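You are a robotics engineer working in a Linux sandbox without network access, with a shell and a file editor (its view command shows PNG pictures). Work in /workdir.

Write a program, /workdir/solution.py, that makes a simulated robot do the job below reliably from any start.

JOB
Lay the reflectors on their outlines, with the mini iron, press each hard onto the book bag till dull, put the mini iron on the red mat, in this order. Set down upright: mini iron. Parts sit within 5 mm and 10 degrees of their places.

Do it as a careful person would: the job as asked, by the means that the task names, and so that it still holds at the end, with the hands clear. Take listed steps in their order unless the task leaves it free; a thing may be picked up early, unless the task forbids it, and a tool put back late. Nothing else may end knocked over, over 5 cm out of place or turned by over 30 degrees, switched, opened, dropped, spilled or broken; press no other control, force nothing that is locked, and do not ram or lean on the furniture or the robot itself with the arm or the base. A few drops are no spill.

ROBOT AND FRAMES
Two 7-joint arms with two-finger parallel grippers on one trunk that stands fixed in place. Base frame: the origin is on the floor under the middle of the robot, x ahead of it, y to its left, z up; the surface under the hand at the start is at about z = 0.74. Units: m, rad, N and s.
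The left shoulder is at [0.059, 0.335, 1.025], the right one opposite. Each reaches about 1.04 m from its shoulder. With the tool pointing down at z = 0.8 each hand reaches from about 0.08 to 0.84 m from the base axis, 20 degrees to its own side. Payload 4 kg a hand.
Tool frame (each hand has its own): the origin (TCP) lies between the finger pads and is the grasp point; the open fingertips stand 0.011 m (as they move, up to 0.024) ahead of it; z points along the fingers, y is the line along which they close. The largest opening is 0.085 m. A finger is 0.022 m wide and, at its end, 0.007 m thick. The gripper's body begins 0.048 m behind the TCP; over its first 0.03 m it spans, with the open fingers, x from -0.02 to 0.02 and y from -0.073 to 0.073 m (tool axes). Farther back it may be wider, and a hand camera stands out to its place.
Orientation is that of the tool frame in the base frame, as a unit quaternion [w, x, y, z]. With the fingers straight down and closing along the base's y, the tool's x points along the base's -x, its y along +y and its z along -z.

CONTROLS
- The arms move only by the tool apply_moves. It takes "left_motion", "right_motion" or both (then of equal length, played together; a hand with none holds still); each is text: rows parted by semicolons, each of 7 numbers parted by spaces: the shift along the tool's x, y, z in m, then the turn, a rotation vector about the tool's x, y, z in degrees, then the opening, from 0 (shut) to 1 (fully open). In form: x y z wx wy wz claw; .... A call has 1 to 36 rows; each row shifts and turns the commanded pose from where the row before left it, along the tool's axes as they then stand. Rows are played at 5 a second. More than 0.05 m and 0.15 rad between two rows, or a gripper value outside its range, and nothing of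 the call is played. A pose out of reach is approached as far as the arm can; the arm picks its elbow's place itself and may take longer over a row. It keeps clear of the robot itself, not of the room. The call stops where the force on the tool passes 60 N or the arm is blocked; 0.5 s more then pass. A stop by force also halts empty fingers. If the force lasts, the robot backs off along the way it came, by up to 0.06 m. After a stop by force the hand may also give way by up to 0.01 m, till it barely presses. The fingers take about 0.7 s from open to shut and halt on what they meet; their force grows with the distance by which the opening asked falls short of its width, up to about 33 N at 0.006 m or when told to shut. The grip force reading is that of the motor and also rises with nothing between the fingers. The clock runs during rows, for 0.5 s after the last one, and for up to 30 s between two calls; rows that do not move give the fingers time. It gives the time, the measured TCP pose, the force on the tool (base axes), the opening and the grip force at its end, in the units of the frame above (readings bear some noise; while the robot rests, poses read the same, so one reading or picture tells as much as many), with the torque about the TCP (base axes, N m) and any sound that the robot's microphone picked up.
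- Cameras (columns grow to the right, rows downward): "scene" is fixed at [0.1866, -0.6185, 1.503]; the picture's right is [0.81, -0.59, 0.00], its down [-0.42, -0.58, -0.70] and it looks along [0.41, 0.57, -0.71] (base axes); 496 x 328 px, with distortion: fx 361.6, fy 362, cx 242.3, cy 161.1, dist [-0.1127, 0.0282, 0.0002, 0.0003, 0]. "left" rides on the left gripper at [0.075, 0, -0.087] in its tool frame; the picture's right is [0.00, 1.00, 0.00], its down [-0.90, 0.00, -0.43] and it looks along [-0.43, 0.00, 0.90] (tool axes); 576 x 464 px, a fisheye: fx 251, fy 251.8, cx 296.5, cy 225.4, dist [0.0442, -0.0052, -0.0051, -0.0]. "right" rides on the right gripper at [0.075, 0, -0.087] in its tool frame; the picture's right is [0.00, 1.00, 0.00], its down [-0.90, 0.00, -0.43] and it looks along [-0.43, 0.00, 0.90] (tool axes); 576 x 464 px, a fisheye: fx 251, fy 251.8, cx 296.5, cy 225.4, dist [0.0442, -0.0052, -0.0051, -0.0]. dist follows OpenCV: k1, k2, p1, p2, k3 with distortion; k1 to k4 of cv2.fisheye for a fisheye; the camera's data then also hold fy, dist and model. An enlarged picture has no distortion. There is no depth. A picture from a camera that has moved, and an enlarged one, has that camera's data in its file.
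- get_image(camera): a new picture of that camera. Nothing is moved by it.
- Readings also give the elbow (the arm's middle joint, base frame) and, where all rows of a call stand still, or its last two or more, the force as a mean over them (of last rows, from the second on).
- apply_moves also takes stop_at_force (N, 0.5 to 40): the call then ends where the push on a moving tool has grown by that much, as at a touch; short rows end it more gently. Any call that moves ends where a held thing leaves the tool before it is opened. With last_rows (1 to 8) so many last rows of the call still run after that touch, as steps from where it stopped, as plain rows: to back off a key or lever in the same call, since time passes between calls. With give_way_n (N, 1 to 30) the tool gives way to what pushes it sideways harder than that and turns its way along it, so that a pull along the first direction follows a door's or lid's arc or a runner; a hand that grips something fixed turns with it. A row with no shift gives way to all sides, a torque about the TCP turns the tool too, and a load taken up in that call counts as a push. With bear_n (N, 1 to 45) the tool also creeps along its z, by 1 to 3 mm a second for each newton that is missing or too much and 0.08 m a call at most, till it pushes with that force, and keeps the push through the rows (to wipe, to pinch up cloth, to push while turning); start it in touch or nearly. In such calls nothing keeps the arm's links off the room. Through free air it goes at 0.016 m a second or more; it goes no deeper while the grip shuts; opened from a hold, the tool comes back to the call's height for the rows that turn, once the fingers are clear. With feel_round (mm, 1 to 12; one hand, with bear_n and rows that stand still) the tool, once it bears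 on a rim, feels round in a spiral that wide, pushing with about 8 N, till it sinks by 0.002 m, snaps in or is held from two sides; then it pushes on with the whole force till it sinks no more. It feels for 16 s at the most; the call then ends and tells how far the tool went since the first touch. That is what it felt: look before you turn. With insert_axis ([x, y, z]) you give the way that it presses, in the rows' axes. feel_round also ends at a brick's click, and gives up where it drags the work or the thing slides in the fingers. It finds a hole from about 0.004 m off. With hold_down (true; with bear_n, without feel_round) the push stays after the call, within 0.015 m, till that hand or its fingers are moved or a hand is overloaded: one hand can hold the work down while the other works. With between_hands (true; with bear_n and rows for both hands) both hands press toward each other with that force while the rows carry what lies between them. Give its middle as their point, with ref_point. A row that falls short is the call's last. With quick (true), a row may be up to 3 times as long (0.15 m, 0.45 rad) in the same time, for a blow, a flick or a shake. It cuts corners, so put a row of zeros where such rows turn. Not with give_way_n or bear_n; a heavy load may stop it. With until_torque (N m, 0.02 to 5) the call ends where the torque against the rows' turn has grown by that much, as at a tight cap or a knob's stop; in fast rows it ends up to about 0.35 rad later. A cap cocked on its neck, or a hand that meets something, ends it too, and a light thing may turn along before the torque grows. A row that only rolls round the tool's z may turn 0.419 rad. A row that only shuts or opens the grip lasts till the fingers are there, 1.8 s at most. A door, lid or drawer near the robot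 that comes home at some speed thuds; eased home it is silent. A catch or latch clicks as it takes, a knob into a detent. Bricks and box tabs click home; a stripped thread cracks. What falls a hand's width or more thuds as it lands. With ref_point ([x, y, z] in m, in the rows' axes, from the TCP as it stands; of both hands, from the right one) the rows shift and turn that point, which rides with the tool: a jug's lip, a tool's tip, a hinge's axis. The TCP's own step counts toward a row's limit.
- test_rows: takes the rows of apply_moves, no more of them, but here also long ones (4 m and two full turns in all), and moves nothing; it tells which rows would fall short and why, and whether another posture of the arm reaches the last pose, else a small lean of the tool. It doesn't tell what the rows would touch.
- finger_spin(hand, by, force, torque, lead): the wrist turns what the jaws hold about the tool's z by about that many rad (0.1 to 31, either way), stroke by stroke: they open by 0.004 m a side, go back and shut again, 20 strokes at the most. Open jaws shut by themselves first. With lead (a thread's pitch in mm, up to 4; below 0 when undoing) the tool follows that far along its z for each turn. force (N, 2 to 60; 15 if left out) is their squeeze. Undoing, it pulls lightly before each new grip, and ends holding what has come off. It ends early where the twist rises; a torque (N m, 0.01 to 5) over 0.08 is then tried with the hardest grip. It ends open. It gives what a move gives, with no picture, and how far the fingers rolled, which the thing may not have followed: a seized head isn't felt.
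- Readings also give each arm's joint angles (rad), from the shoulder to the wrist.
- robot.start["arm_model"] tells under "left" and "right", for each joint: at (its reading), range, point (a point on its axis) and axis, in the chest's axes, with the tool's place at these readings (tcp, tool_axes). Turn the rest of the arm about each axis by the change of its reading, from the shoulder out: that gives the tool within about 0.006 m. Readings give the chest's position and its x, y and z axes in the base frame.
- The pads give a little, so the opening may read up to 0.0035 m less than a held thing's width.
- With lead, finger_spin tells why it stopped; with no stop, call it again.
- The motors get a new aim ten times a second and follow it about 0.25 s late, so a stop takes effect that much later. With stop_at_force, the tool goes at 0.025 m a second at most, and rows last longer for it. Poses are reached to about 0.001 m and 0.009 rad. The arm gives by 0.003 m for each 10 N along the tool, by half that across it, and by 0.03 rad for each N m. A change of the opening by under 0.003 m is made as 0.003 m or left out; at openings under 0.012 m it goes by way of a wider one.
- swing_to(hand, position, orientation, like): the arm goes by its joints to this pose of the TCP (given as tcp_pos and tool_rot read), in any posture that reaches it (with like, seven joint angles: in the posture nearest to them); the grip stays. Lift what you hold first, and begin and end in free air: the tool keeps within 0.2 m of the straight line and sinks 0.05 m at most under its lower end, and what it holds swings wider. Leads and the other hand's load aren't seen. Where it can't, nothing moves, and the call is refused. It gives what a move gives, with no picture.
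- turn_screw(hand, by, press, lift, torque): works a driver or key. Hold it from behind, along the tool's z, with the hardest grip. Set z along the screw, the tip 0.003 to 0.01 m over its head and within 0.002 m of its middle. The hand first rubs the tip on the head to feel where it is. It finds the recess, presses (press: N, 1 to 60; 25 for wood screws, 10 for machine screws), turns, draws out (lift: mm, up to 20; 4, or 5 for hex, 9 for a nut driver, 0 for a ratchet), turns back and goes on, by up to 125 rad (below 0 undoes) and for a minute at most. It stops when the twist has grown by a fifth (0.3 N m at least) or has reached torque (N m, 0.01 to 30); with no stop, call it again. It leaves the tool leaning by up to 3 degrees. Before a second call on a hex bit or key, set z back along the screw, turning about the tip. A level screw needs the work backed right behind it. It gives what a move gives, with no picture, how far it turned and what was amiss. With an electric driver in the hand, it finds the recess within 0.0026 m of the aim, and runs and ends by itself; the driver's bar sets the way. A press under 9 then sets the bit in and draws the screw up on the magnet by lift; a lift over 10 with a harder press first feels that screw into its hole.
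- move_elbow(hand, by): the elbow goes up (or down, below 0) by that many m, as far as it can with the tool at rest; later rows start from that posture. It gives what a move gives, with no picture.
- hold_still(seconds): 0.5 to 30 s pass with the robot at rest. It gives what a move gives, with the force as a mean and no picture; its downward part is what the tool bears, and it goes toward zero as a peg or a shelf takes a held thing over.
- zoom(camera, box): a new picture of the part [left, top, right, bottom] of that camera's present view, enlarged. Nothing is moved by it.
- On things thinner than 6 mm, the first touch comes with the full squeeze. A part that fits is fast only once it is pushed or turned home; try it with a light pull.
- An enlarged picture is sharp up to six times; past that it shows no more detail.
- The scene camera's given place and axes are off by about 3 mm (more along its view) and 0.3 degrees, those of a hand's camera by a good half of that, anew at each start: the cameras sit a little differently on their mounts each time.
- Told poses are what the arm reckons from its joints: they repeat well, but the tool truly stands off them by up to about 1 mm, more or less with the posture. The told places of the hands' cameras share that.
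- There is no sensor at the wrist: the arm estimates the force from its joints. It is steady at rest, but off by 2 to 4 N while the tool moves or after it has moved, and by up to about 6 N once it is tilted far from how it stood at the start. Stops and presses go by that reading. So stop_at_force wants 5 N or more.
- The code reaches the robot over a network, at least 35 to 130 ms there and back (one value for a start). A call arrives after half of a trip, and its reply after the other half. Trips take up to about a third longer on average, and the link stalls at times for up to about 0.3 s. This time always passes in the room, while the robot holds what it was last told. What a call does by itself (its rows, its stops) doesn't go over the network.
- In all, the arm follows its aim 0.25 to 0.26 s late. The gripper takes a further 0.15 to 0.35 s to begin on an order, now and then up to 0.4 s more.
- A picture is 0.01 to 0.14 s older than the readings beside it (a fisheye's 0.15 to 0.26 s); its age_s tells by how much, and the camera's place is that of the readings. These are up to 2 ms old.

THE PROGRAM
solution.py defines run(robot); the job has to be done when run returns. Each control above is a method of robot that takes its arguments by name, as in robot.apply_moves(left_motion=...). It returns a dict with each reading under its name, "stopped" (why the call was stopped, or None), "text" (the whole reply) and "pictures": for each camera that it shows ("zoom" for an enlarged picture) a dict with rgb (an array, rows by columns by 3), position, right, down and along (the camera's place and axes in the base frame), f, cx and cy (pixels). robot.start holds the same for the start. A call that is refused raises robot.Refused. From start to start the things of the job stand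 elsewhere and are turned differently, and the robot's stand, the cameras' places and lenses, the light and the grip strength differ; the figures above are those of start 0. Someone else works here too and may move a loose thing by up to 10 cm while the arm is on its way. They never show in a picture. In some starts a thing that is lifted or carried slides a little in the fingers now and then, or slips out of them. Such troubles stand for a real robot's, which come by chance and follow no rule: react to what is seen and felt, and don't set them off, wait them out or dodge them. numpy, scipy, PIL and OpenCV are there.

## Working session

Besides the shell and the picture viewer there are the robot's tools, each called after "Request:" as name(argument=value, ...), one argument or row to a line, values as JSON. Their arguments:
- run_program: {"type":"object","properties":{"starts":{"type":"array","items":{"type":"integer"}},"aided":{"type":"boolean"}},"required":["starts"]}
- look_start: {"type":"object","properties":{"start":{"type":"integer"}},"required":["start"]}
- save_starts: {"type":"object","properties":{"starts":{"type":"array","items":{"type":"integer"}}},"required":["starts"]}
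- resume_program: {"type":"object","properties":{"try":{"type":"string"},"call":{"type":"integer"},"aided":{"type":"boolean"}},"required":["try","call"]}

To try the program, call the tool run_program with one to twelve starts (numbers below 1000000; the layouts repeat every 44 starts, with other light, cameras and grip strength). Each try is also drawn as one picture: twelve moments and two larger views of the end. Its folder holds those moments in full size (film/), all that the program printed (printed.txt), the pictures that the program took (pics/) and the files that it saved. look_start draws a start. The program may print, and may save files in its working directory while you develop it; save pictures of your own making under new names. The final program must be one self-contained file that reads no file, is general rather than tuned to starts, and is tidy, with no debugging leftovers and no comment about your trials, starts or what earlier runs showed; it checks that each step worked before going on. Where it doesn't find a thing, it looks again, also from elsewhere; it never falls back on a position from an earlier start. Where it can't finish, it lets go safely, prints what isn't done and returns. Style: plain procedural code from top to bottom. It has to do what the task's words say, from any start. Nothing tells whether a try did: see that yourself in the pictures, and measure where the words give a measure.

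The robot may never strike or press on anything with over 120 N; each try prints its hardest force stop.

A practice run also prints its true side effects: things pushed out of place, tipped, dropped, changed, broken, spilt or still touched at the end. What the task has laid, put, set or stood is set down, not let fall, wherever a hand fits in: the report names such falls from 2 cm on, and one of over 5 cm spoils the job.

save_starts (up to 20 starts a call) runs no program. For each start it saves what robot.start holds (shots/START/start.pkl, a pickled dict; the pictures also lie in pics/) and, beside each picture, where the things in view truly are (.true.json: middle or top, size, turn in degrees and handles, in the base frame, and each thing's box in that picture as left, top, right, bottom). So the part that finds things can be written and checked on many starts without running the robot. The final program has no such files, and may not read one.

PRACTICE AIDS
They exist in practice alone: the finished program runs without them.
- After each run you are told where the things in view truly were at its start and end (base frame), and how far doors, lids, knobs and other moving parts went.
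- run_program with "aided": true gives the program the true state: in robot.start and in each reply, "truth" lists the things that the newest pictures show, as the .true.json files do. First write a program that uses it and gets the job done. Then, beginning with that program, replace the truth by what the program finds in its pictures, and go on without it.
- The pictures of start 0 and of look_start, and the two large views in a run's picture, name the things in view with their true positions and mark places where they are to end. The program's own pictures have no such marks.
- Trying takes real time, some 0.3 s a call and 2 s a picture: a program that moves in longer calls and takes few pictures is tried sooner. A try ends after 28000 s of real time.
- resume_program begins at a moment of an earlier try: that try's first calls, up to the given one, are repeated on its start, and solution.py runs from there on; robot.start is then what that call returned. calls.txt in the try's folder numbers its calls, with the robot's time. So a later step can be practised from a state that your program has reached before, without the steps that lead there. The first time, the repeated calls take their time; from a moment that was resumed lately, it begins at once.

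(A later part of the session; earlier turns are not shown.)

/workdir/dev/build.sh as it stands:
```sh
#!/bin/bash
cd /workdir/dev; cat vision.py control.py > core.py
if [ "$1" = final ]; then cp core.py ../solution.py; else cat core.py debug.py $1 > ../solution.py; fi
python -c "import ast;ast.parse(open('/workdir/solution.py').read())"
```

Request:
run_program(
  starts=[200,201,202,203,204,205,206,207,208,209,210,211],
  aided=false,
)

```text
start 200: the program ran to its end; ended at 502 s after 243 calls; force stops 0; side effects: none; picture: runs/026_start200/film.png
truly, at the start (base frame, m): book bag middle [0.604, -0.08, 0.756], turned -90.0 degrees; reflective chevron middle [0.607, 0.283, 0.757], turned -90.0 degrees; reflective chevron middle [0.607, 0.215, 0.757], turned -90.0 degrees; reflective chevron middle [0.607, 0.147, 0.757], turned -90.0 degrees; reflective dot middle [0.522, 0.26, 0.757], turned -90.0 degrees; reflective dot middle [0.522, 0.17, 0.757], turned -90.0 degrees; reflective bar middle [0.697, 0.283, 0.757], turned -90.0 degrees; reflective bar middle [0.697, 0.215, 0.757], turned -90.0 degrees; reflective bar middle [0.697, 0.147, 0.757], turned -90.0 degrees; mini iron middle [0.591, -0.37, 0.792], turned 0.0 degrees; red mat top [0.587, -0.37, 0.754], turned 0.0 degrees; reflector board middle [0.607, -0.08, 0.748], turned -90.0 degrees; mini iron slider middle [0.631, -0.37, 0.792], slid to 0.011 (shut 0.0, open 0.011); red mat middle [0.587, -0.37, 0.751], turned 0.0 degrees
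truly, at the end (base frame, m): book bag middle [0.606, -0.078, 0.756], turned -90.0 degrees; reflective chevron middle [0.621, -0.023, 0.766], turned -89.0 degrees; reflective chevron middle [0.62, -0.079, 0.766], turned -90.0 degrees; reflective chevron middle [0.619, -0.133, 0.766], turned -89.0 degrees; reflective dot middle [0.619, 0.037, 0.766], turned -30.0 degrees; reflective dot middle [0.619, -0.194, 0.766], turned -150.0 degrees; reflective bar middle [0.539, 0.016, 0.766], turned 0.0 degrees; reflective bar middle [0.539, -0.078, 0.766], turned 0.0 degrees; reflective bar middle [0.541, -0.174, 0.766], turned -180.0 degrees; mini iron middle [0.589, -0.369, 0.792], turned 0.0 degrees; red mat top [0.588, -0.37, 0.754], turned 0.0 degrees; mini iron slider middle [0.629, -0.369, 0.792], slid to 0.011 (shut 0.0, open 0.011); red mat middle [0.588, -0.37, 0.751], turned 0.0 degrees; reflector board middle [0.607, -0.08, 0.748], turned -90.0 degrees
truly, parts that move: mini iron slider slides from 0 (shut) to 11 (open) mm: 11 at the start, 11 to 11 on the way, 11 at the end
All reflectors are pressed on, and the iron is on its mat.

start 201: the program ran to its end; ended at 495 s after 240 calls; force stops 0; side effects: none; picture: runs/026_start201/film.png
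truly, at the start (base frame, m): book bag middle [0.654, 0.02, 0.756], turned -90.0 degrees; reflective chevron middle [0.657, 0.383, 0.757], turned -90.0 degrees; reflective chevron middle [0.657, 0.315, 0.757], turned -90.0 degrees; reflective chevron middle [0.657, 0.247, 0.757], turned -90.0 degrees; reflective dot middle [0.572, 0.36, 0.757], turned -90.0 degrees; reflective dot middle [0.572, 0.27, 0.757], turned -90.0 degrees; reflective bar middle [0.747, 0.383, 0.757], turned -90.0 degrees; reflective bar middle [0.747, 0.315, 0.757], turned -90.0 degrees; reflective bar middle [0.747, 0.247, 0.757], turned -90.0 degrees; mini iron middle [0.641, -0.27, 0.792], turned 0.0 degrees; red mat top [0.637, -0.27, 0.754], turned 0.0 degrees; mini iron slider middle [0.681, -0.27, 0.792], slid to 0.011 (shut 0.0, open 0.011); red mat middle [0.637, -0.27, 0.751], turned 0.0 degrees; reflector board middle [0.657, 0.02, 0.748], turned -90.0 degrees
truly, at the end (base frame, m): book bag middle [0.656, 0.022, 0.756], turned -90.0 degrees; reflective chevron middle [0.67, 0.077, 0.766], turned -89.0 degrees; reflective chevron middle [0.67, 0.022, 0.766], turned -90.0 degrees; reflective chevron middle [0.669, -0.033, 0.766], turned -90.0 degrees; reflective dot middle [0.667, 0.138, 0.766], turned -30.0 degrees; reflective dot middle [0.669, -0.094, 0.766], turned -60.0 degrees; reflective bar middle [0.589, 0.116, 0.766], turned 1.0 degrees; reflective bar middle [0.589, 0.021, 0.766], turned 0.0 degrees; reflective bar middle [0.588, -0.074, 0.766], turned 0.0 degrees; mini iron middle [0.639, -0.27, 0.792], turned -1.0 degrees; red mat top [0.637, -0.27, 0.754], turned 0.0 degrees; red mat middle [0.637, -0.27, 0.751], turned 0.0 degrees; mini iron slider middle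 [0.679, -0.271, 0.792], slid to 0.011 (shut 0.0, open 0.011)
truly, parts that move: mini iron slider slides from 0 (shut) to 11 (open) mm: 11 at the start, 11 to 11 on the way, 11 at the end
All reflectors are pressed on, and the iron is on its mat.

start 202: the program ran to its end; ended at 533 s after 253 calls; force stops 0; side effects: none; picture: runs/026_start202/film.png
truly, at the start (base frame, m): book bag middle [0.654, -0.13, 0.756], turned -90.0 degrees; reflective chevron middle [0.657, 0.233, 0.757], turned -90.0 degrees; reflective chevron middle [0.657, 0.165, 0.757], turned -90.0 degrees; reflective chevron middle [0.657, 0.097, 0.757], turned -90.0 degrees; reflective dot middle [0.572, 0.21, 0.757], turned -90.0 degrees; reflective dot middle [0.572, 0.12, 0.757], turned -90.0 degrees; reflective bar middle [0.747, 0.233, 0.757], turned -90.0 degrees; reflective bar middle [0.747, 0.165, 0.757], turned -90.0 degrees; reflective bar middle [0.747, 0.097, 0.757], turned -90.0 degrees; mini iron middle [0.641, -0.42, 0.792], turned 0.0 degrees; red mat top [0.637, -0.42, 0.754], turned 0.0 degrees; mini iron slider middle [0.681, -0.42, 0.792], slid to 0.011 (shut 0.0, open 0.011); reflector board middle [0.657, -0.13, 0.748], turned -90.0 degrees; red mat middle [0.637, -0.42, 0.751], turned 0.0 degrees
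truly, at the end (base frame, m): book bag middle [0.657, -0.128, 0.756], turned -90.0 degrees; reflective chevron middle [0.669, -0.074, 0.766], turned -90.0 degrees; reflective chevron middle [0.67, -0.128, 0.766], turned -90.0 degrees; reflective chevron middle [0.67, -0.185, 0.766], turned -90.0 degrees; reflective dot middle [0.67, -0.014, 0.766], turned -30.0 degrees; reflective dot middle [0.67, -0.244, 0.766], turned -150.0 degrees; reflective bar middle [0.591, -0.034, 0.766], turned 1.0 degrees; reflective bar middle [0.59, -0.128, 0.766], turned 180.0 degrees; reflective bar middle [0.589, -0.224, 0.766], turned -180.0 degrees; mini iron middle [0.637, -0.419, 0.792], turned 0.0 degrees; red mat top [0.638, -0.42, 0.754], turned 0.0 degrees; red mat middle [0.638, -0.42, 0.751], turned 0.0 degrees; mini iron slider middle [0.678, -0.419, 0.792], slid to 0.011 (shut 0.0, open 0.011); reflector board middle [0.658, -0.13, 0.748], turned -90.0 degrees
truly, parts that move: mini iron slider slides from 0 (shut) to 11 (open) mm: 11 at the start, 11 to 11 on the way, 11 at the end
All reflectors are pressed on, and the iron is on its mat.

start 203: the program ran to its end; ended at 481 s after 241 calls; force stops 0; side effects: none; picture: runs/026_start203/film.png
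truly, at the start (base frame, m): book bag middle [0.604, 0.02, 0.756], turned -90.0 degrees; reflective chevron middle [0.607, 0.383, 0.757], turned -90.0 degrees; reflective chevron middle [0.607, 0.315, 0.757], turned -90.0 degrees; reflective chevron middle [0.607, 0.247, 0.757], turned -90.0 degrees; reflective dot middle [0.522, 0.36, 0.757], turned -90.0 degrees; reflective dot middle [0.522, 0.27, 0.757], turned -90.0 degrees; reflective bar middle [0.697, 0.383, 0.757], turned -90.0 degrees; reflective bar middle [0.697, 0.315, 0.757], turned -90.0 degrees; reflective bar middle [0.697, 0.247, 0.757], turned -90.0 degrees; mini iron middle [0.591, -0.27, 0.792], turned 0.0 degrees; red mat top [0.587, -0.27, 0.754], turned 0.0 degrees; mini iron slider middle [0.631, -0.27, 0.792], slid to 0.011 (shut 0.0, open 0.011); red mat middle [0.587, -0.27, 0.751], turned 0.0 degrees; reflector board middle [0.607, 0.02, 0.748], turned -90.0 degrees; reflector leaflet middle [0.874, 0.02, 0.873], turned -90.0 degrees
truly, at the end (base frame, m): book bag middle [0.606, 0.022, 0.756], turned -90.0 degrees; reflective chevron middle [0.619, 0.077, 0.766], turned -90.0 degrees; reflective chevron middle [0.62, 0.023, 0.766], turned -90.0 degrees; reflective chevron middle [0.619, -0.033, 0.766], turned -90.0 degrees; reflective dot middle [0.617, 0.137, 0.766], turned -30.0 degrees; reflective dot middle [0.62, -0.095, 0.766], turned -67.0 degrees; reflective bar middle [0.538, 0.116, 0.766], turned 0.0 degrees; reflective bar middle [0.539, 0.021, 0.766], turned 0.0 degrees; reflective bar middle [0.539, -0.073, 0.766], turned 1.0 degrees; mini iron middle [0.588, -0.27, 0.792], turned 0.0 degrees; red mat top [0.588, -0.27, 0.754], turned 0.0 degrees; mini iron slider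 middle [0.628, -0.27, 0.792], slid to 0.011 (shut 0.0, open 0.011); red mat middle [0.588, -0.27, 0.751], turned 0.0 degrees
truly, parts that move: mini iron slider slides from 0 (shut) to 11 (open) mm: 11 at the start, 11 to 11 on the way, 11 at the end
All reflectors are pressed on, and the iron is on its mat.

start 204: the program ran to its end; ended at 503 s after 240 calls; force stops 0; side effects: none; picture: runs/026_start204/film.png
truly, at the start (base frame, m): book bag middle [0.654, -0.03, 0.756], turned -90.0 degrees; reflective chevron middle [0.657, 0.333, 0.757], turned -90.0 degrees; reflective chevron middle [0.657, 0.265, 0.757], turned -90.0 degrees; reflective chevron middle [0.657, 0.197, 0.757], turned -90.0 degrees; reflective dot middle [0.572, 0.31, 0.757], turned -90.0 degrees; reflective dot middle [0.572, 0.22, 0.757], turned -90.0 degrees; reflective bar middle [0.747, 0.333, 0.757], turned -90.0 degrees; reflective bar middle [0.747, 0.265, 0.757], turned -90.0 degrees; reflective bar middle [0.747, 0.197, 0.757], turned -90.0 degrees; mini iron middle [0.641, -0.32, 0.792], turned 0.0 degrees; red mat top [0.637, -0.32, 0.754], turned 0.0 degrees; mini iron slider middle [0.681, -0.32, 0.792], slid to 0.011 (shut 0.0, open 0.011); red mat middle [0.637, -0.32, 0.751], turned 0.0 degrees; reflector board middle [0.657, -0.03, 0.748], turned -90.0 degrees
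truly, at the end (base frame, m): book bag middle [0.656, -0.028, 0.756], turned -90.0 degrees; reflective chevron middle [0.67, 0.027, 0.766], turned -89.0 degrees; reflective chevron middle [0.669, -0.028, 0.766], turned -90.0 degrees; reflective chevron middle [0.67, -0.083, 0.766], turned -90.0 degrees; reflective dot middle [0.669, 0.087, 0.766], turned -30.0 degrees; reflective dot middle [0.669, -0.144, 0.766], turned -60.0 degrees; reflective bar middle [0.589, 0.066, 0.766], turned 0.0 degrees; reflective bar middle [0.59, -0.029, 0.766], turned 1.0 degrees; reflective bar middle [0.59, -0.122, 0.766], turned -180.0 degrees; mini iron middle [0.637, -0.32, 0.792], turned 0.0 degrees; red mat top [0.638, -0.32, 0.754], turned 0.0 degrees; red mat middle [0.638, -0.32, 0.751], turned 0.0 degrees; mini iron slider middle [0.677, -0.32, 0.792], slid to 0.011 (shut 0.0, open 0.011)
truly, parts that move: mini iron slider slides from 0 (shut) to 11 (open) mm: 11 at the start, 11 to 11 on the way, 11 at the end
All reflectors are pressed on, and the iron is on its mat.

start 205: the program ran to its end; ended at 522 s after 259 calls; force stops 0; side effects: none; picture: runs/026_start205/film.png
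truly, at the start (base frame, m): book bag middle [0.604, -0.03, 0.756], turned -90.0 degrees; reflective chevron middle [0.607, 0.333, 0.757], turned -90.0 degrees; reflective chevron middle [0.607, 0.265, 0.757], turned -90.0 degrees; reflective chevron middle [0.607, 0.197, 0.757], turned -90.0 degrees; reflective dot middle [0.522, 0.31, 0.757], turned -90.0 degrees; reflective dot middle [0.522, 0.22, 0.757], turned -90.0 degrees; reflective bar middle [0.697, 0.333, 0.757], turned -90.0 degrees; reflective bar middle [0.697, 0.265, 0.757], turned -90.0 degrees; reflective bar middle [0.697, 0.197, 0.757], turned -90.0 degrees; mini iron middle [0.591, -0.32, 0.792], turned 0.0 degrees; red mat top [0.587, -0.32, 0.754], turned 0.0 degrees; mini iron slider middle [0.631, -0.32, 0.792], slid to 0.011 (shut 0.0, open 0.011); red mat middle [0.587, -0.32, 0.751], turned 0.0 degrees; reflector board middle [0.607, -0.03, 0.748], turned -90.0 degrees
truly, at the end (base frame, m): book bag middle [0.606, -0.028, 0.756], turned -90.0 degrees; reflective chevron middle [0.62, 0.028, 0.766], turned -89.0 degrees; reflective chevron middle [0.62, -0.028, 0.766], turned -90.0 degrees; reflective chevron middle [0.62, -0.084, 0.766], turned -90.0 degrees; reflective dot middle [0.619, 0.088, 0.766], turned -30.0 degrees; reflective dot middle [0.619, -0.144, 0.766], turned -60.0 degrees; reflective bar middle [0.54, 0.066, 0.766], turned 1.0 degrees; reflective bar middle [0.54, -0.029, 0.766], turned 0.0 degrees; reflective bar middle [0.538, -0.122, 0.766], turned 179.0 degrees; mini iron middle [0.589, -0.319, 0.792], turned 0.0 degrees; red mat top [0.588, -0.32, 0.754], turned 0.0 degrees; mini iron slider middle [0.629, -0.32, 0.792], slid to 0.011 (shut 0.0, open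 0.011); red mat middle [0.588, -0.32, 0.751], turned 0.0 degrees
truly, parts that move: mini iron slider slides from 0 (shut) to 11 (open) mm: 11 at the start, 11 to 11 on the way, 11 at the end
All reflectors are pressed on, and the iron is on its mat.

start 206: the program ran to its end; ended at 528 s after 261 calls; force stops 1, the hardest at 116 N; side effects: none; picture: runs/026_start206/film.png
truly, at the start (base frame, m): book bag middle [0.654, -0.03, 0.756], turned -90.0 degrees; reflective chevron middle [0.657, 0.333, 0.757], turned -90.0 degrees; reflective chevron middle [0.657, 0.265, 0.757], turned -90.0 degrees; reflective chevron middle [0.657, 0.197, 0.757], turned -90.0 degrees; reflective dot middle [0.572, 0.31, 0.757], turned -90.0 degrees; reflective dot middle [0.572, 0.22, 0.757], turned -90.0 degrees; reflective bar middle [0.747, 0.333, 0.757], turned -90.0 degrees; reflective bar middle [0.747, 0.265, 0.757], turned -90.0 degrees; reflective bar middle [0.747, 0.197, 0.757], turned -90.0 degrees; mini iron middle [0.641, -0.32, 0.792], turned 0.0 degrees; red mat top [0.637, -0.32, 0.754], turned 0.0 degrees; mini iron slider middle [0.681, -0.32, 0.792], slid to 0.011 (shut 0.0, open 0.011); red mat middle [0.637, -0.32, 0.751], turned 0.0 degrees
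truly, at the end (base frame, m): book bag middle [0.656, -0.028, 0.756], turned -90.0 degrees; reflective chevron middle [0.669, 0.028, 0.766], turned -90.0 degrees; reflective chevron middle [0.669, -0.028, 0.766], turned -89.0 degrees; reflective chevron middle [0.669, -0.083, 0.766], turned -92.0 degrees; reflective dot middle [0.668, 0.087, 0.766], turned -30.0 degrees; reflective dot middle [0.669, -0.143, 0.766], turned -59.0 degrees; reflective bar middle [0.589, -0.03, 0.766], turned 0.0 degrees; reflective bar middle [0.588, 0.068, 0.766], turned 1.0 degrees; reflective bar middle [0.59, -0.122, 0.766], turned 180.0 degrees; mini iron middle [0.637, -0.319, 0.792], turned 0.0 degrees; red mat top [0.638, -0.32, 0.754], turned 0.0 degrees; red mat middle [0.638, -0.32, 0.751], turned 0.0 degrees; mini iron slider middle [0.678, -0.319, 0.792], slid to 0.011 (shut 0.0, open 0.011)
truly, parts that move: mini iron slider slides from 0 (shut) to 11 (open) mm: 11 at the start, 11 to 11 on the way, 11 at the end
All reflectors are pressed on, and the iron is on its mat.

start 207: the program ran to its end; ended at 475 s after 243 calls; force stops 0; side effects: none; picture: runs/026_start207/film.png
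truly, at the start (base frame, m): book bag middle [0.604, -0.03, 0.756], turned -90.0 degrees; reflective chevron middle [0.607, 0.333, 0.757], turned -90.0 degrees; reflective chevron middle [0.607, 0.265, 0.757], turned -90.0 degrees; reflective chevron middle [0.607, 0.197, 0.757], turned -90.0 degrees; reflective dot middle [0.522, 0.31, 0.757], turned -90.0 degrees; reflective dot middle [0.522, 0.22, 0.757], turned -90.0 degrees; reflective bar middle [0.697, 0.333, 0.757], turned -90.0 degrees; reflective bar middle [0.697, 0.265, 0.757], turned -90.0 degrees; reflective bar middle [0.697, 0.197, 0.757], turned -90.0 degrees; mini iron middle [0.591, -0.32, 0.792], turned 0.0 degrees; red mat top [0.587, -0.32, 0.754], turned 0.0 degrees; reflector board middle [0.607, -0.03, 0.748], turned -90.0 degrees; mini iron slider middle [0.631, -0.32, 0.792], slid to 0.011 (shut 0.0, open 0.011); red mat middle [0.587, -0.32, 0.751], turned 0.0 degrees
truly, at the end (base frame, m): book bag middle [0.606, -0.028, 0.756], turned -90.0 degrees; reflective chevron middle [0.62, 0.028, 0.766], turned -90.0 degrees; reflective chevron middle [0.62, -0.027, 0.766], turned -89.0 degrees; reflective chevron middle [0.62, -0.083, 0.766], turned -89.0 degrees; reflective dot middle [0.62, 0.088, 0.766], turned -30.0 degrees; reflective dot middle [0.619, -0.144, 0.766], turned -60.0 degrees; reflective bar middle [0.54, 0.067, 0.766], turned 1.0 degrees; reflective bar middle [0.539, -0.028, 0.766], turned 1.0 degrees; reflective bar middle [0.54, -0.122, 0.766], turned 179.0 degrees; mini iron middle [0.589, -0.32, 0.792], turned -1.0 degrees; red mat top [0.588, -0.32, 0.754], turned 0.0 degrees; mini iron slider middle [0.63, -0.321, 0.792], slid to 0.011 (shut 0.0, open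 0.011); red mat middle [0.588, -0.32, 0.751], turned 0.0 degrees
truly, parts that move: mini iron slider slides from 0 (shut) to 11 (open) mm: 11 at the start, 11 to 11 on the way, 11 at the end
All reflectors are pressed on, and the iron is on its mat.

start 208: the program ran to its end; ended at 484 s after 245 calls; force stops 0; side effects: none; picture: runs/026_start208/film.png
truly, at the start (base frame, m): book bag middle [0.604, -0.03, 0.756], turned -90.0 degrees; reflective chevron middle [0.607, 0.333, 0.757], turned -90.0 degrees; reflective chevron middle [0.607, 0.265, 0.757], turned -90.0 degrees; reflective chevron middle [0.607, 0.197, 0.757], turned -90.0 degrees; reflective dot middle [0.522, 0.31, 0.757], turned -90.0 degrees; reflective dot middle [0.522, 0.22, 0.757], turned -90.0 degrees; reflective bar middle [0.697, 0.333, 0.757], turned -90.0 degrees; reflective bar middle [0.697, 0.265, 0.757], turned -90.0 degrees; reflective bar middle [0.697, 0.197, 0.757], turned -90.0 degrees; mini iron middle [0.591, -0.32, 0.792], turned 0.0 degrees; red mat top [0.587, -0.32, 0.754], turned 0.0 degrees; mini iron slider middle [0.631, -0.32, 0.792], slid to 0.011 (shut 0.0, open 0.011); red mat middle [0.587, -0.32, 0.751], turned 0.0 degrees; reflector board middle [0.607, -0.03, 0.748], turned -90.0 degrees
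truly, at the end (base frame, m): book bag middle [0.606, -0.028, 0.756], turned -90.0 degrees; reflective chevron middle [0.62, 0.026, 0.766], turned -90.0 degrees; reflective chevron middle [0.62, -0.029, 0.766], turned -90.0 degrees; reflective chevron middle [0.619, -0.083, 0.766], turned -90.0 degrees; reflective dot middle [0.618, 0.087, 0.766], turned -30.0 degrees; reflective dot middle [0.62, -0.143, 0.766], turned -60.0 degrees; reflective bar middle [0.54, 0.066, 0.766], turned 1.0 degrees; reflective bar middle [0.54, -0.028, 0.766], turned 0.0 degrees; reflective bar middle [0.54, -0.123, 0.766], turned 180.0 degrees; mini iron middle [0.588, -0.319, 0.792], turned 0.0 degrees; red mat top [0.587, -0.32, 0.754], turned 0.0 degrees; mini iron slider middle [0.628, -0.319, 0.792], slid to 0.011 (shut 0.0, open 0.011); red mat middle [0.587, -0.32, 0.751], turned 0.0 degrees
truly, parts that move: mini iron slider slides from 0 (shut) to 11 (open) mm: 11 at the start, 11 to 11 on the way, 11 at the end
All reflectors are pressed on, and the iron is on its mat.

start 209: the program ran to its end; ended at 501 s after 241 calls; force stops 0; side effects: none; picture: runs/026_start209/film.png
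truly, at the start (base frame, m): book bag middle [0.604, -0.03, 0.756], turned -90.0 degrees; reflective chevron middle [0.607, 0.333, 0.757], turned -90.0 degrees; reflective chevron middle [0.607, 0.265, 0.757], turned -90.0 degrees; reflective chevron middle [0.607, 0.197, 0.757], turned -90.0 degrees; reflective dot middle [0.522, 0.31, 0.757], turned -90.0 degrees; reflective dot middle [0.522, 0.22, 0.757], turned -90.0 degrees; reflective bar middle [0.697, 0.333, 0.757], turned -90.0 degrees; reflective bar middle [0.697, 0.265, 0.757], turned -90.0 degrees; reflective bar middle [0.697, 0.197, 0.757], turned -90.0 degrees; mini iron middle [0.591, -0.32, 0.792], turned 0.0 degrees; red mat top [0.587, -0.32, 0.754], turned 0.0 degrees; mini iron slider middle [0.631, -0.32, 0.792], slid to 0.011 (shut 0.0, open 0.011); red mat middle [0.587, -0.32, 0.751], turned 0.0 degrees; reflector board middle [0.607, -0.03, 0.748], turned -90.0 degrees; reflector leaflet middle [0.874, -0.03, 0.873], turned -90.0 degrees
truly, at the end (base frame, m): book bag middle [0.606, -0.028, 0.756], turned -90.0 degrees; reflective chevron middle [0.62, 0.026, 0.766], turned -89.0 degrees; reflective chevron middle [0.62, -0.029, 0.766], turned -90.0 degrees; reflective chevron middle [0.619, -0.084, 0.766], turned -90.0 degrees; reflective dot middle [0.62, 0.087, 0.766], turned -30.0 degrees; reflective dot middle [0.62, -0.144, 0.766], turned -60.0 degrees; reflective bar middle [0.539, 0.066, 0.766], turned 0.0 degrees; reflective bar middle [0.54, -0.029, 0.766], turned 0.0 degrees; reflective bar middle [0.54, -0.123, 0.766], turned 179.0 degrees; mini iron middle [0.588, -0.32, 0.792], turned 0.0 degrees; red mat top [0.588, -0.32, 0.754], turned 0.0 degrees; mini iron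 slider middle [0.629, -0.321, 0.792], slid to 0.011 (shut 0.0, open 0.011); red mat middle [0.588, -0.32, 0.751], turned 0.0 degrees
truly, parts that move: mini iron slider slides from 0 (shut) to 11 (open) mm: 11 at the start, 11 to 11 on the way, 11 at the end
All reflectors are pressed on, and the iron is on its mat.

start 210: the program ran to its end; ended at 505 s after 243 calls; force stops 0; side effects: none; picture: runs/026_start210/film.png
truly, at the start (base frame, m): book bag middle [0.604, -0.03, 0.756], turned -90.0 degrees; reflective chevron middle [0.607, 0.333, 0.757], turned -90.0 degrees; reflective chevron middle [0.607, 0.265, 0.757], turned -90.0 degrees; reflective chevron middle [0.607, 0.197, 0.757], turned -90.0 degrees; reflective dot middle [0.522, 0.31, 0.757], turned -90.0 degrees; reflective dot middle [0.522, 0.22, 0.757], turned -90.0 degrees; reflective bar middle [0.697, 0.333, 0.757], turned -90.0 degrees; reflective bar middle [0.697, 0.265, 0.757], turned -90.0 degrees; reflective bar middle [0.697, 0.197, 0.757], turned -90.0 degrees; mini iron middle [0.591, -0.32, 0.792], turned 0.0 degrees; red mat top [0.587, -0.32, 0.754], turned 0.0 degrees; mini iron slider middle [0.631, -0.32, 0.792], slid to 0.011 (shut 0.0, open 0.011); red mat middle [0.587, -0.32, 0.751], turned 0.0 degrees; reflector board middle [0.607, -0.03, 0.748], turned -90.0 degrees
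truly, at the end (base frame, m): book bag middle [0.606, -0.028, 0.756], turned -90.0 degrees; reflective chevron middle [0.62, 0.026, 0.766], turned -90.0 degrees; reflective chevron middle [0.619, -0.029, 0.766], turned -90.0 degrees; reflective chevron middle [0.619, -0.084, 0.766], turned -90.0 degrees; reflective dot middle [0.619, 0.087, 0.766], turned -30.0 degrees; reflective dot middle [0.618, -0.144, 0.766], turned -150.0 degrees; reflective bar middle [0.539, 0.067, 0.766], turned 0.0 degrees; reflective bar middle [0.539, -0.028, 0.766], turned 0.0 degrees; reflective bar middle [0.54, -0.123, 0.766], turned 180.0 degrees; mini iron middle [0.587, -0.32, 0.792], turned 0.0 degrees; red mat top [0.587, -0.319, 0.754], turned 0.0 degrees; mini iron slider middle [0.627, -0.32, 0.792], slid to 0.011 (shut 0.0, open 0.011); red mat middle [0.587, -0.319, 0.751], turned 0.0 degrees
truly, parts that move: mini iron slider slides from 0 (shut) to 11 (open) mm: 11 at the start, 11 to 11 on the way, 11 at the end
All reflectors are pressed on, and the iron is on its mat.

start 211: the program ran to its end; ended at 499 s after 246 calls; force stops 0; side effects: none; picture: runs/026_start211/film.png
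truly, at the start (base frame, m): book bag middle [0.604, -0.03, 0.756], turned -90.0 degrees; reflective chevron middle [0.607, 0.333, 0.757], turned -90.0 degrees; reflective chevron middle [0.607, 0.265, 0.757], turned -90.0 degrees; reflective chevron middle [0.607, 0.197, 0.757], turned -90.0 degrees; reflective dot middle [0.522, 0.31, 0.757], turned -90.0 degrees; reflective dot middle [0.522, 0.22, 0.757], turned -90.0 degrees; reflective bar middle [0.697, 0.333, 0.757], turned -90.0 degrees; reflective bar middle [0.697, 0.265, 0.757], turned -90.0 degrees; reflective bar middle [0.697, 0.197, 0.757], turned -90.0 degrees; mini iron middle [0.591, -0.32, 0.792], turned 0.0 degrees; red mat top [0.587, -0.32, 0.754], turned 0.0 degrees; mini iron slider middle [0.631, -0.32, 0.792], slid to 0.011 (shut 0.0, open 0.011); red mat middle [0.587, -0.32, 0.751], turned 0.0 degrees; reflector board middle [0.607, -0.03, 0.748], turned -90.0 degrees
truly, at the end (base frame, m): book bag middle [0.606, -0.028, 0.756], turned -90.0 degrees; reflective chevron middle [0.619, 0.027, 0.766], turned -90.0 degrees; reflective chevron middle [0.62, -0.029, 0.766], turned -90.0 degrees; reflective chevron middle [0.619, -0.084, 0.766], turned -90.0 degrees; reflective dot middle [0.619, 0.087, 0.766], turned -30.0 degrees; reflective dot middle [0.619, -0.143, 0.766], turned -150.0 degrees; reflective bar middle [0.54, 0.067, 0.766], turned 0.0 degrees; reflective bar middle [0.54, -0.029, 0.766], turned 1.0 degrees; reflective bar middle [0.539, -0.123, 0.766], turned 180.0 degrees; mini iron middle [0.588, -0.32, 0.792], turned 0.0 degrees; red mat top [0.588, -0.32, 0.754], turned 0.0 degrees; mini iron slider middle [0.629, -0.32, 0.792], slid to 0.011 (shut 0.0, open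 0.011); red mat middle [0.588, -0.32, 0.751], turned 0.0 degrees
truly, parts that move: mini iron slider slides from 0 (shut) to 11 (open) mm: 11 at the start, 11 to 11 on the way, 11 at the end
All reflectors are pressed on, and the iron is on its mat.
```

```bash
cd /workdir/runs/026_start206; ls; ls film | head -20; ls pics | head -80; grep -n -i -E "stop|force" calls.txt | head -20; sed -n 1,12p calls.txt | cut -c1-250
```

```text
calls.txt
film
film.png
pics
printed.txt
solution.py
00_0s.png
01_22s.png
02_49s.png
03_80s.png
04_102s.png
05_128s.png
06_160s.png
07_205s.png
08_255s.png
09_338s.png
10_427s.png
11_528s.png
000_left.json
000_left.png
000_right.json
000_right.png
000_scene.json
000_scene.png
004_scene.json
004_scene.png
007_zoom.json
007_zoom.png
009_zoom.json
009_zoom.png
013_zoom.json
013_zoom.png
017_zoom.json
017_zoom.png
027_zoom.json
027_zoom.png
035_zoom.json
035_zoom.png
039_zoom.json
039_zoom.png
048_zoom.json
048_zoom.png
055_zoom.json
055_zoom.png
059_zoom.json
059_zoom.png
069_zoom.json
069_zoom.png
077_zoom.json
077_zoom.png
081_zoom.json
081_zoom.png
091_zoom.json
091_zoom.png
098_zoom.json
098_zoom.png
102_zoom.json
102_zoom.png
112_zoom.json
112_zoom.png
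118_zoom.json
118_zoom.png
122_zoom.json
122_zoom.png
131_zoom.json
131_zoom.png
137_zoom.json
137_zoom.png
141_zoom.json
141_zoom.png
154_zoom.json
154_zoom.png
158_zoom.json
158_zoom.png
165_zoom.json
165_zoom.png
173_zoom.json
173_zoom.png
177_zoom.json
177_zoom.png
185_zoom.json
185_zoom.png
191_zoom.json
191_zoom.png
193_zoom.json
193_zoom.png
194_scene.json
194_scene.png
197_zoom.json
197_zoom.png
199_zoom.json
199_zoom.png
201_zoom.json
201_zoom.png
213_zoom.json
213_zoom.png
222_zoom.json
222_zoom.png
1 3.7 s swing_to
2 7.8 s swing_to
3 7.8 s get_image
4 13.4 s apply_moves
5 13.5 s zoom
6 15.7 s apply_moves
7 15.8 s zoom
8 22.2 s apply_moves
9 26.8 s apply_moves
10 26.9 s zoom
11 32.0 s apply_moves
12 33.3 s apply_moves
```

View /workdir/runs/026_start206/film.png

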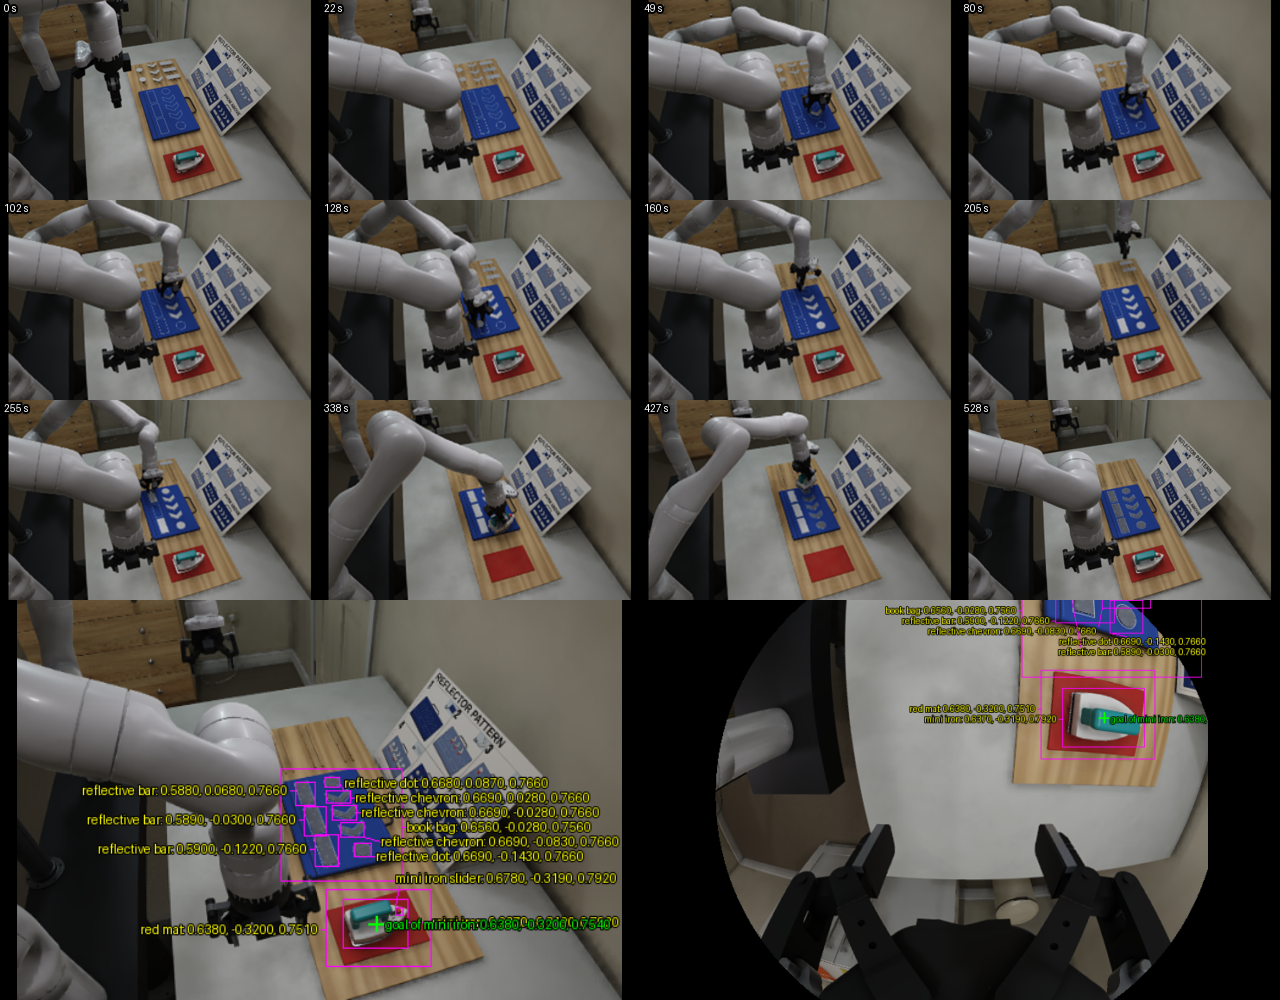

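```bash
cd /workdir/runs/026_start206; sed -n 118,178p calls.txt | cut -c1-200; cat /workdir/dev/debug.py; cat /workdir/dev/show.sh
```

```text
118 221.4 s apply_moves
119 224.6 s apply_moves
120 227.0 s apply_moves
121 228.2 s apply_moves
122 229.5 s apply_moves
123 233.7 s apply_moves
124 233.8 s zoom
125 239.3 s apply_moves
126 240.7 s apply_moves
127 240.7 s zoom
128 242.0 s apply_moves
129 244.0 s apply_moves
130 247.2 s apply_moves
131 248.6 s apply_moves
132 250.1 s apply_moves
133 251.3 s apply_moves
134 251.4 s zoom
135 253.1 s apply_moves
136 254.6 s apply_moves
137 257.2 s apply_moves
138 258.4 s apply_moves
139 260.2 s apply_moves
140 264.6 s apply_moves
141 264.7 s zoom
142 268.9 s apply_moves
143 270.2 s apply_moves
144 270.3 s zoom
145 271.6 s apply_moves
146 273.9 s apply_moves
147 278.0 s apply_moves
148 280.0 s apply_moves
149 287.0 s apply_moves
150 288.7 s apply_moves
151 288.8 s zoom
152 290.2 s apply_moves
153 292.0 s apply_moves
154 294.5 s apply_moves
155 295.7 s apply_moves
156 297.1 s apply_moves
157 297.2 s zoom
158 301.5 s apply_moves
159 301.5 s zoom
160 302.5 s get_image
161 308.3 s apply_moves
162 313.0 s apply_moves
163 313.0 s zoom
164 314.3 s apply_moves
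165 314.4 s zoom
166 316.5 s apply_moves
167 316.6 s zoom
168 317.8 s apply_moves
169 320.4 s apply_moves
170 321.8 s apply_moves
171 323.7 s apply_moves
172 325.7 s apply_moves
173 327.1 s apply_moves
174 329.4 s apply_moves
175 330.1 s apply_moves
176 331.3 s apply_moves
177 333.3 s apply_moves
178 333.4 s zoom


# ================= debug harness
import pickle, copy, time, traceback
np.set_printoptions(precision=4, suppress=True, linewidth=220)
LOG = open('log.txt', 'w'); PICS = []; TRUTH = {}; DEPTH = [0]
def log(*a): print('  ' * DEPTH[0] + ' '.join(str(x) for x in a), file=LOG, flush=True)
def brief(x):
    if isinstance(x, dict):
        if 'rgb' in x: return '<pic>'
        if 'outlines' in x: return f"<bag {x['at']} {x['angle']:.1f} {''.join(o['state'][0] for o in x['outlines'])}>"
        if 'state' in x: return f"<O {x['kind']} {place_of(x)['at'][:2].round(3)} {x['state']} t{x['tries']} p{x['presses']} miss {1000*x.get('miss',0):.1f} shine {x.get('shine',0):.2f}>"
        if 'at' in x: return f"<{x.get('kind','')} {x['at']} {x['angle']:.1f} m{x.get('match',0):.2f}>"
    if isinstance(x, (list, tuple)): return '[' + ', '.join(brief(v) for v in x) + ']'
    if isinstance(x, (float, np.floating)): return f'{x:.4g}'
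    if isinstance(x, Proxy): return ''
    return str(x)
def traced(name, enter=True, after=None):
    f = globals()[name]
    def g(*a, **k):
        if enter: log('>', name, brief(a)); DEPTH[0] += 1
        try: r = f(*a, **k)
        finally:
            if enter: DEPTH[0] -= 1
        log('<', name, brief(r), after(*a) if after else '')
        return r
    globals()[name] = g
def true_of(name): return [(t['centre'], t['yaw'], t['tilt']) for t in TRUTH.get('t', []) if t['name'] == name and 'centre' in t]
def nearest_true(kind, at):
    ts = true_of('mini iron' if kind == 'iron' else 'reflective ' + kind)
    return min(ts, key=lambda t: np.linalg.norm(np.array(t[0]) - at), default='')
class Proxy:
    def __init__(s, r): s.r = r; s.start = r.start; s.Refused = r.Refused; s.n = 0
    def __getattr__(s, name):
        def call(**k):
            r = getattr(s.r, name)(**k); s.n += 1
            if 'truth' in r: TRUTH['t'] = r['truth']
            if name in ('zoom', 'get_image'):
                p = dict(r['pictures']['zoom' if name == 'zoom' else k['camera']])
                p.update(n=s.n, hand=k['camera'], gains=cameras[k['camera']]['gains'], truth=r.get('truth'), bag=copy.deepcopy(bag), mat=copy.deepcopy(mat),
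                         held={h: in_hand(h) for h in held}, tag=[f.name for f in traceback.extract_stack() if f.name in TAGS][-1])
                PICS.append(p); log('#', s.n, name, k, 'pic', len(PICS) - 1, p['tag'])
            else:
                h = k.get('hand') or ('left' if 'left_motion' in k else 'right')
                opt = {a: b for a, b in k.items() if a in ('bear_n', 'stop_at_force')}
                log('#', s.n, f"t={r['time']} {name[:5]} {h} {r[h + '_tcp_pos']} o {r[h + '_opening']} F {r[h + '_force']} q {np.round(r[h + '_joint angles'], 1)}", opt or '', (r['stopped'] or '')[:110], *['SHORT ' + l[-110:] for l in r['text'].split('\n') if 'out of reach' in l])
            return r
        return call
TAGS = ['glimpse', 'look_down', 'pick_up', 'bring', 'lay', 'grasp_iron', 'press', 'put_iron_back']
for _n in ('find_bag', 'search', 'lay', 'pick_up', 'bring', 'grasp_iron', 'press', 'put_iron_back', 'iron_on_mat', 'let_go', 'grip_handle'): traced(_n)
traced('follow_bag', False, lambda *a: brief(bag) + str(true_of('book bag')))
_judge = judge
def judge(p, o):
    _judge(p, o)
    pl = place_of(o); part = fit_reflector(p, pl['kind'], pl['at'] + THICK * UP, pl['angle'])
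    view = top_view(p, pl['at'], 0.055, 0.001)
    ar = sample(view, view['rgb'], pl['at'][:2] + turned(rim(pl['kind'], 0.007)[0], pl['angle'])); cl = ar[coloured(ar, 'blue')]
    if part and len(cl): o['miss'] = apart(part['at'], pl['at']); o['shine'] = np.median(face_colours(p, pl).min(1)) / np.median(cl[:, 2])
    return part
traced('judge', False, lambda p, o: brief(o) + str(nearest_true(o['kind'], place_of(o)['at'])))
traced('find_again', False, lambda p, q: brief(q) + str(nearest_true(q['kind'], q['at'])))
traced('note_spare', False, lambda *a: brief(spare))
traced('check_hold', False, lambda p, h: brief(in_hand(h)) + str(held[h]['offset']) + str(nearest_true(held[h]['kind'], in_hand(h)['at'])))
traced('find_iron', False, lambda *a: str(true_of('mini iron')))
traced('find_mat', False, lambda *a: str(true_of('red mat')))
for _n in ('learn_bag', 'glimpse', 'plan_iron'): traced(_n, False)
_run = run
def run(robot):
    try: _run(Proxy(robot))
    finally: pickle.dump(PICS, open('pics.pkl', 'wb'))
#!/bin/bash
# show.sh run from to
sed -n "$2,$3p" /workdir/runs/$1/log.txt | grep -v '< judge' | sed 's/ q \[[^]]*\]//; s/; the commanded.*//; s/stopped in row/STOP/; s/ ([a-z]* hand): / /; s/the force on the tool changed by as much as was asked/touch/; s/apply //; s/  */ /g; s/{.camera.*} //' | cut -c1-${4:-170}
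```

```bash
cd /workdir/runs/026_start206; python -c "
from PIL import Image
ims=[Image.open(f'pics/{n}_zoom.png').convert('RGB').resize((480,480)) for n in ('137','141','154','158','165','173')]
W=Image.new('RGB',(1440,960))
for i,m in enumerate(ims): W.paste(m,((i%3)*480,(i//3)*480))
W.save('/workdir/dev/m206.png')"
```

```text
(no output)
```

View /workdir/dev/m206.png

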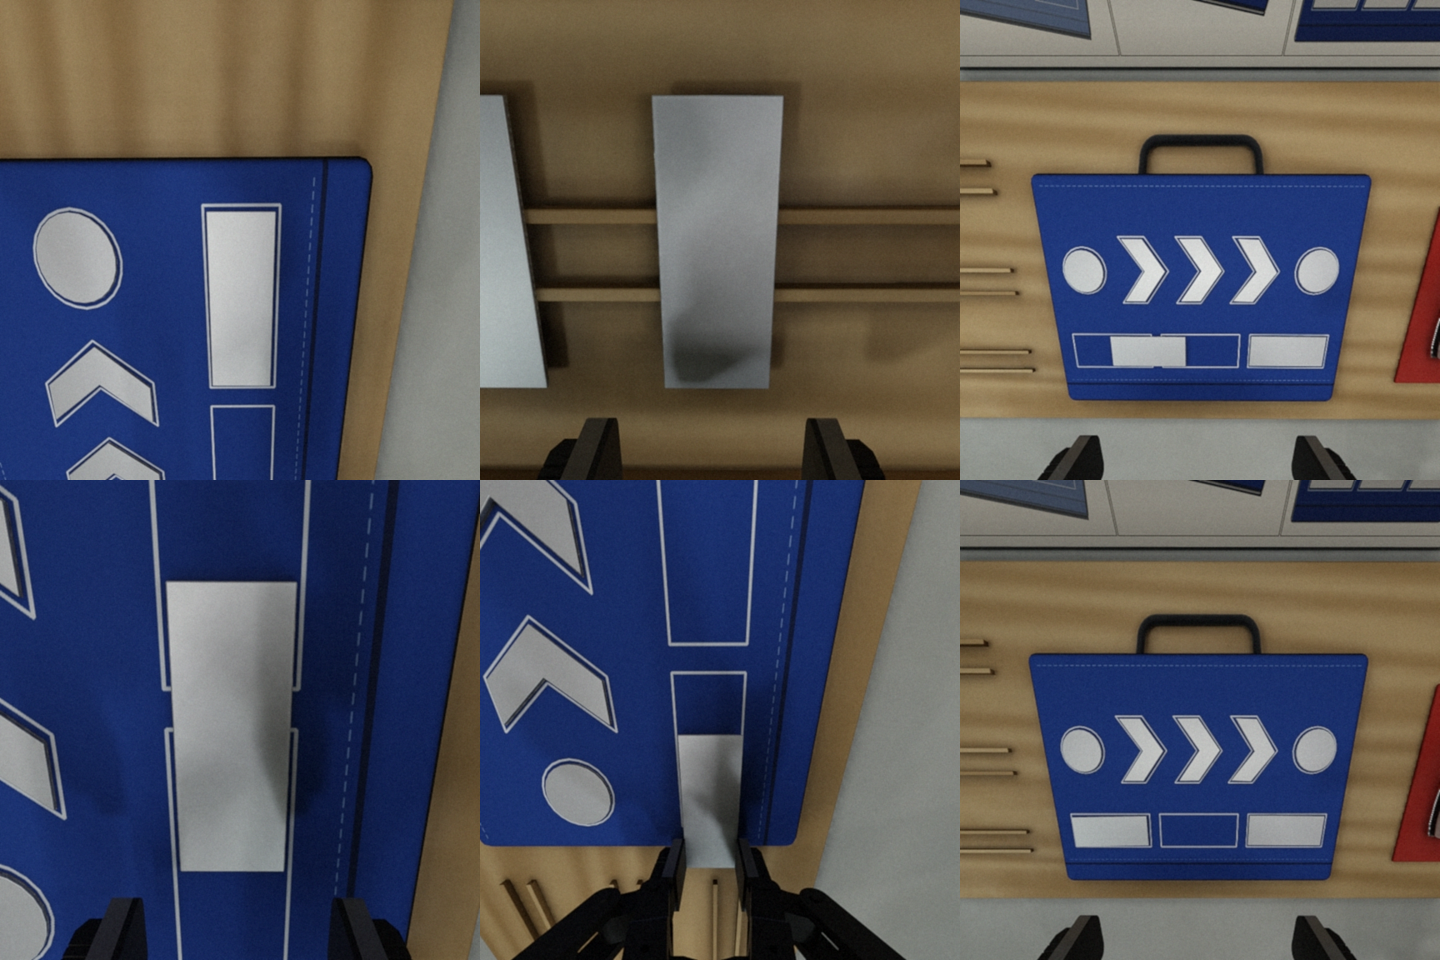

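```bash
cd /workdir/dev; cp vision.py vision_026.py; cp control.py control_026.py; cp ../solution.py solution_026.py; ./build.sh; sed -n 95,124p ../runs/026_start206/calls.txt | tr '\n' ';'
```

```text
95 170.8 s apply_moves;96 172.1 s apply_moves;97 172.4 s zoom;98 173.8 s apply_moves;99 176.2 s apply_moves;100 180.1 s apply_moves;101 182.1 s apply_moves;102 186.9 s apply_moves;103 190.5 s apply_moves;104 190.6 s zoom;105 192.1 s apply_moves;106 193.9 s apply_moves;107 196.3 s apply_moves;108 197.5 s apply_moves;109 199.4 s apply_moves;110 199.5 s zoom;111 205.0 s apply_moves;112 206.4 s apply_moves;113 206.5 s zoom;114 207.9 s apply_moves;115 210.2 s apply_moves;116 214.6 s apply_moves;117 216.6 s apply_moves;118 221.4 s apply_moves;119 224.6 s apply_moves;120 227.0 s apply_moves;121 228.2 s apply_moves;122 229.5 s apply_moves;123 233.7 s apply_moves;124 233.8 s zoom;
```

Request:
run_program(
  starts=[206],
  aided=true,
)

```text
start 206: the program ran to its end; ended at 538 s after 267 calls; force stops 0; side effects: none; picture: runs/027_start206/film.png
truly, at the start (base frame, m): book bag middle [0.654, -0.03, 0.756], turned -90.0 degrees; reflective chevron middle [0.657, 0.333, 0.757], turned -90.0 degrees; reflective chevron middle [0.657, 0.265, 0.757], turned -90.0 degrees; reflective chevron middle [0.657, 0.197, 0.757], turned -90.0 degrees; reflective dot middle [0.572, 0.31, 0.757], turned -90.0 degrees; reflective dot middle [0.572, 0.22, 0.757], turned -90.0 degrees; reflective bar middle [0.747, 0.333, 0.757], turned -90.0 degrees; reflective bar middle [0.747, 0.265, 0.757], turned -90.0 degrees; reflective bar middle [0.747, 0.197, 0.757], turned -90.0 degrees; mini iron middle [0.641, -0.32, 0.792], turned 0.0 degrees; red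 mat top [0.637, -0.32, 0.754], turned 0.0 degrees; mini iron slider middle [0.681, -0.32, 0.792], slid to 0.011 (shut 0.0, open 0.011); red mat middle [0.637, -0.32, 0.751], turned 0.0 degrees
truly, at the end (base frame, m): book bag middle [0.656, -0.028, 0.756], turned -90.0 degrees; reflective chevron middle [0.669, 0.027, 0.766], turned -90.0 degrees; reflective chevron middle [0.669, -0.029, 0.766], turned -90.0 degrees; reflective chevron middle [0.669, -0.083, 0.766], turned -91.0 degrees; reflective dot middle [0.669, 0.087, 0.766], turned -30.0 degrees; reflective dot middle [0.669, -0.144, 0.766], turned -60.0 degrees; reflective bar middle [0.59, 0.066, 0.766], turned 0.0 degrees; reflective bar middle [0.59, -0.029, 0.766], turned 0.0 degrees; reflective bar middle [0.59, -0.123, 0.766], turned 179.0 degrees; mini iron middle [0.638, -0.321, 0.792], turned -1.0 degrees; red mat top [0.638, -0.321, 0.754], turned 0.0 degrees; red mat middle [0.638, -0.321, 0.751], turned 0.0 degrees; mini iron slider middle [0.679, -0.321, 0.792], slid to 0.011 (shut 0.0, open 0.011)
truly, parts that move: mini iron slider slides from 0 (shut) to 11 (open) mm: 11 at the start, 11 to 11 on the way, 11 at the end
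All reflectors are pressed on, and the iron is on its mat.
```

```bash
cd /workdir; cat > solution.py <<'E'
def run(robot):
    print(robot.start.get("stopped"))
    print(robot.start["text"][:1500])
E
```

```text
(no output)
```

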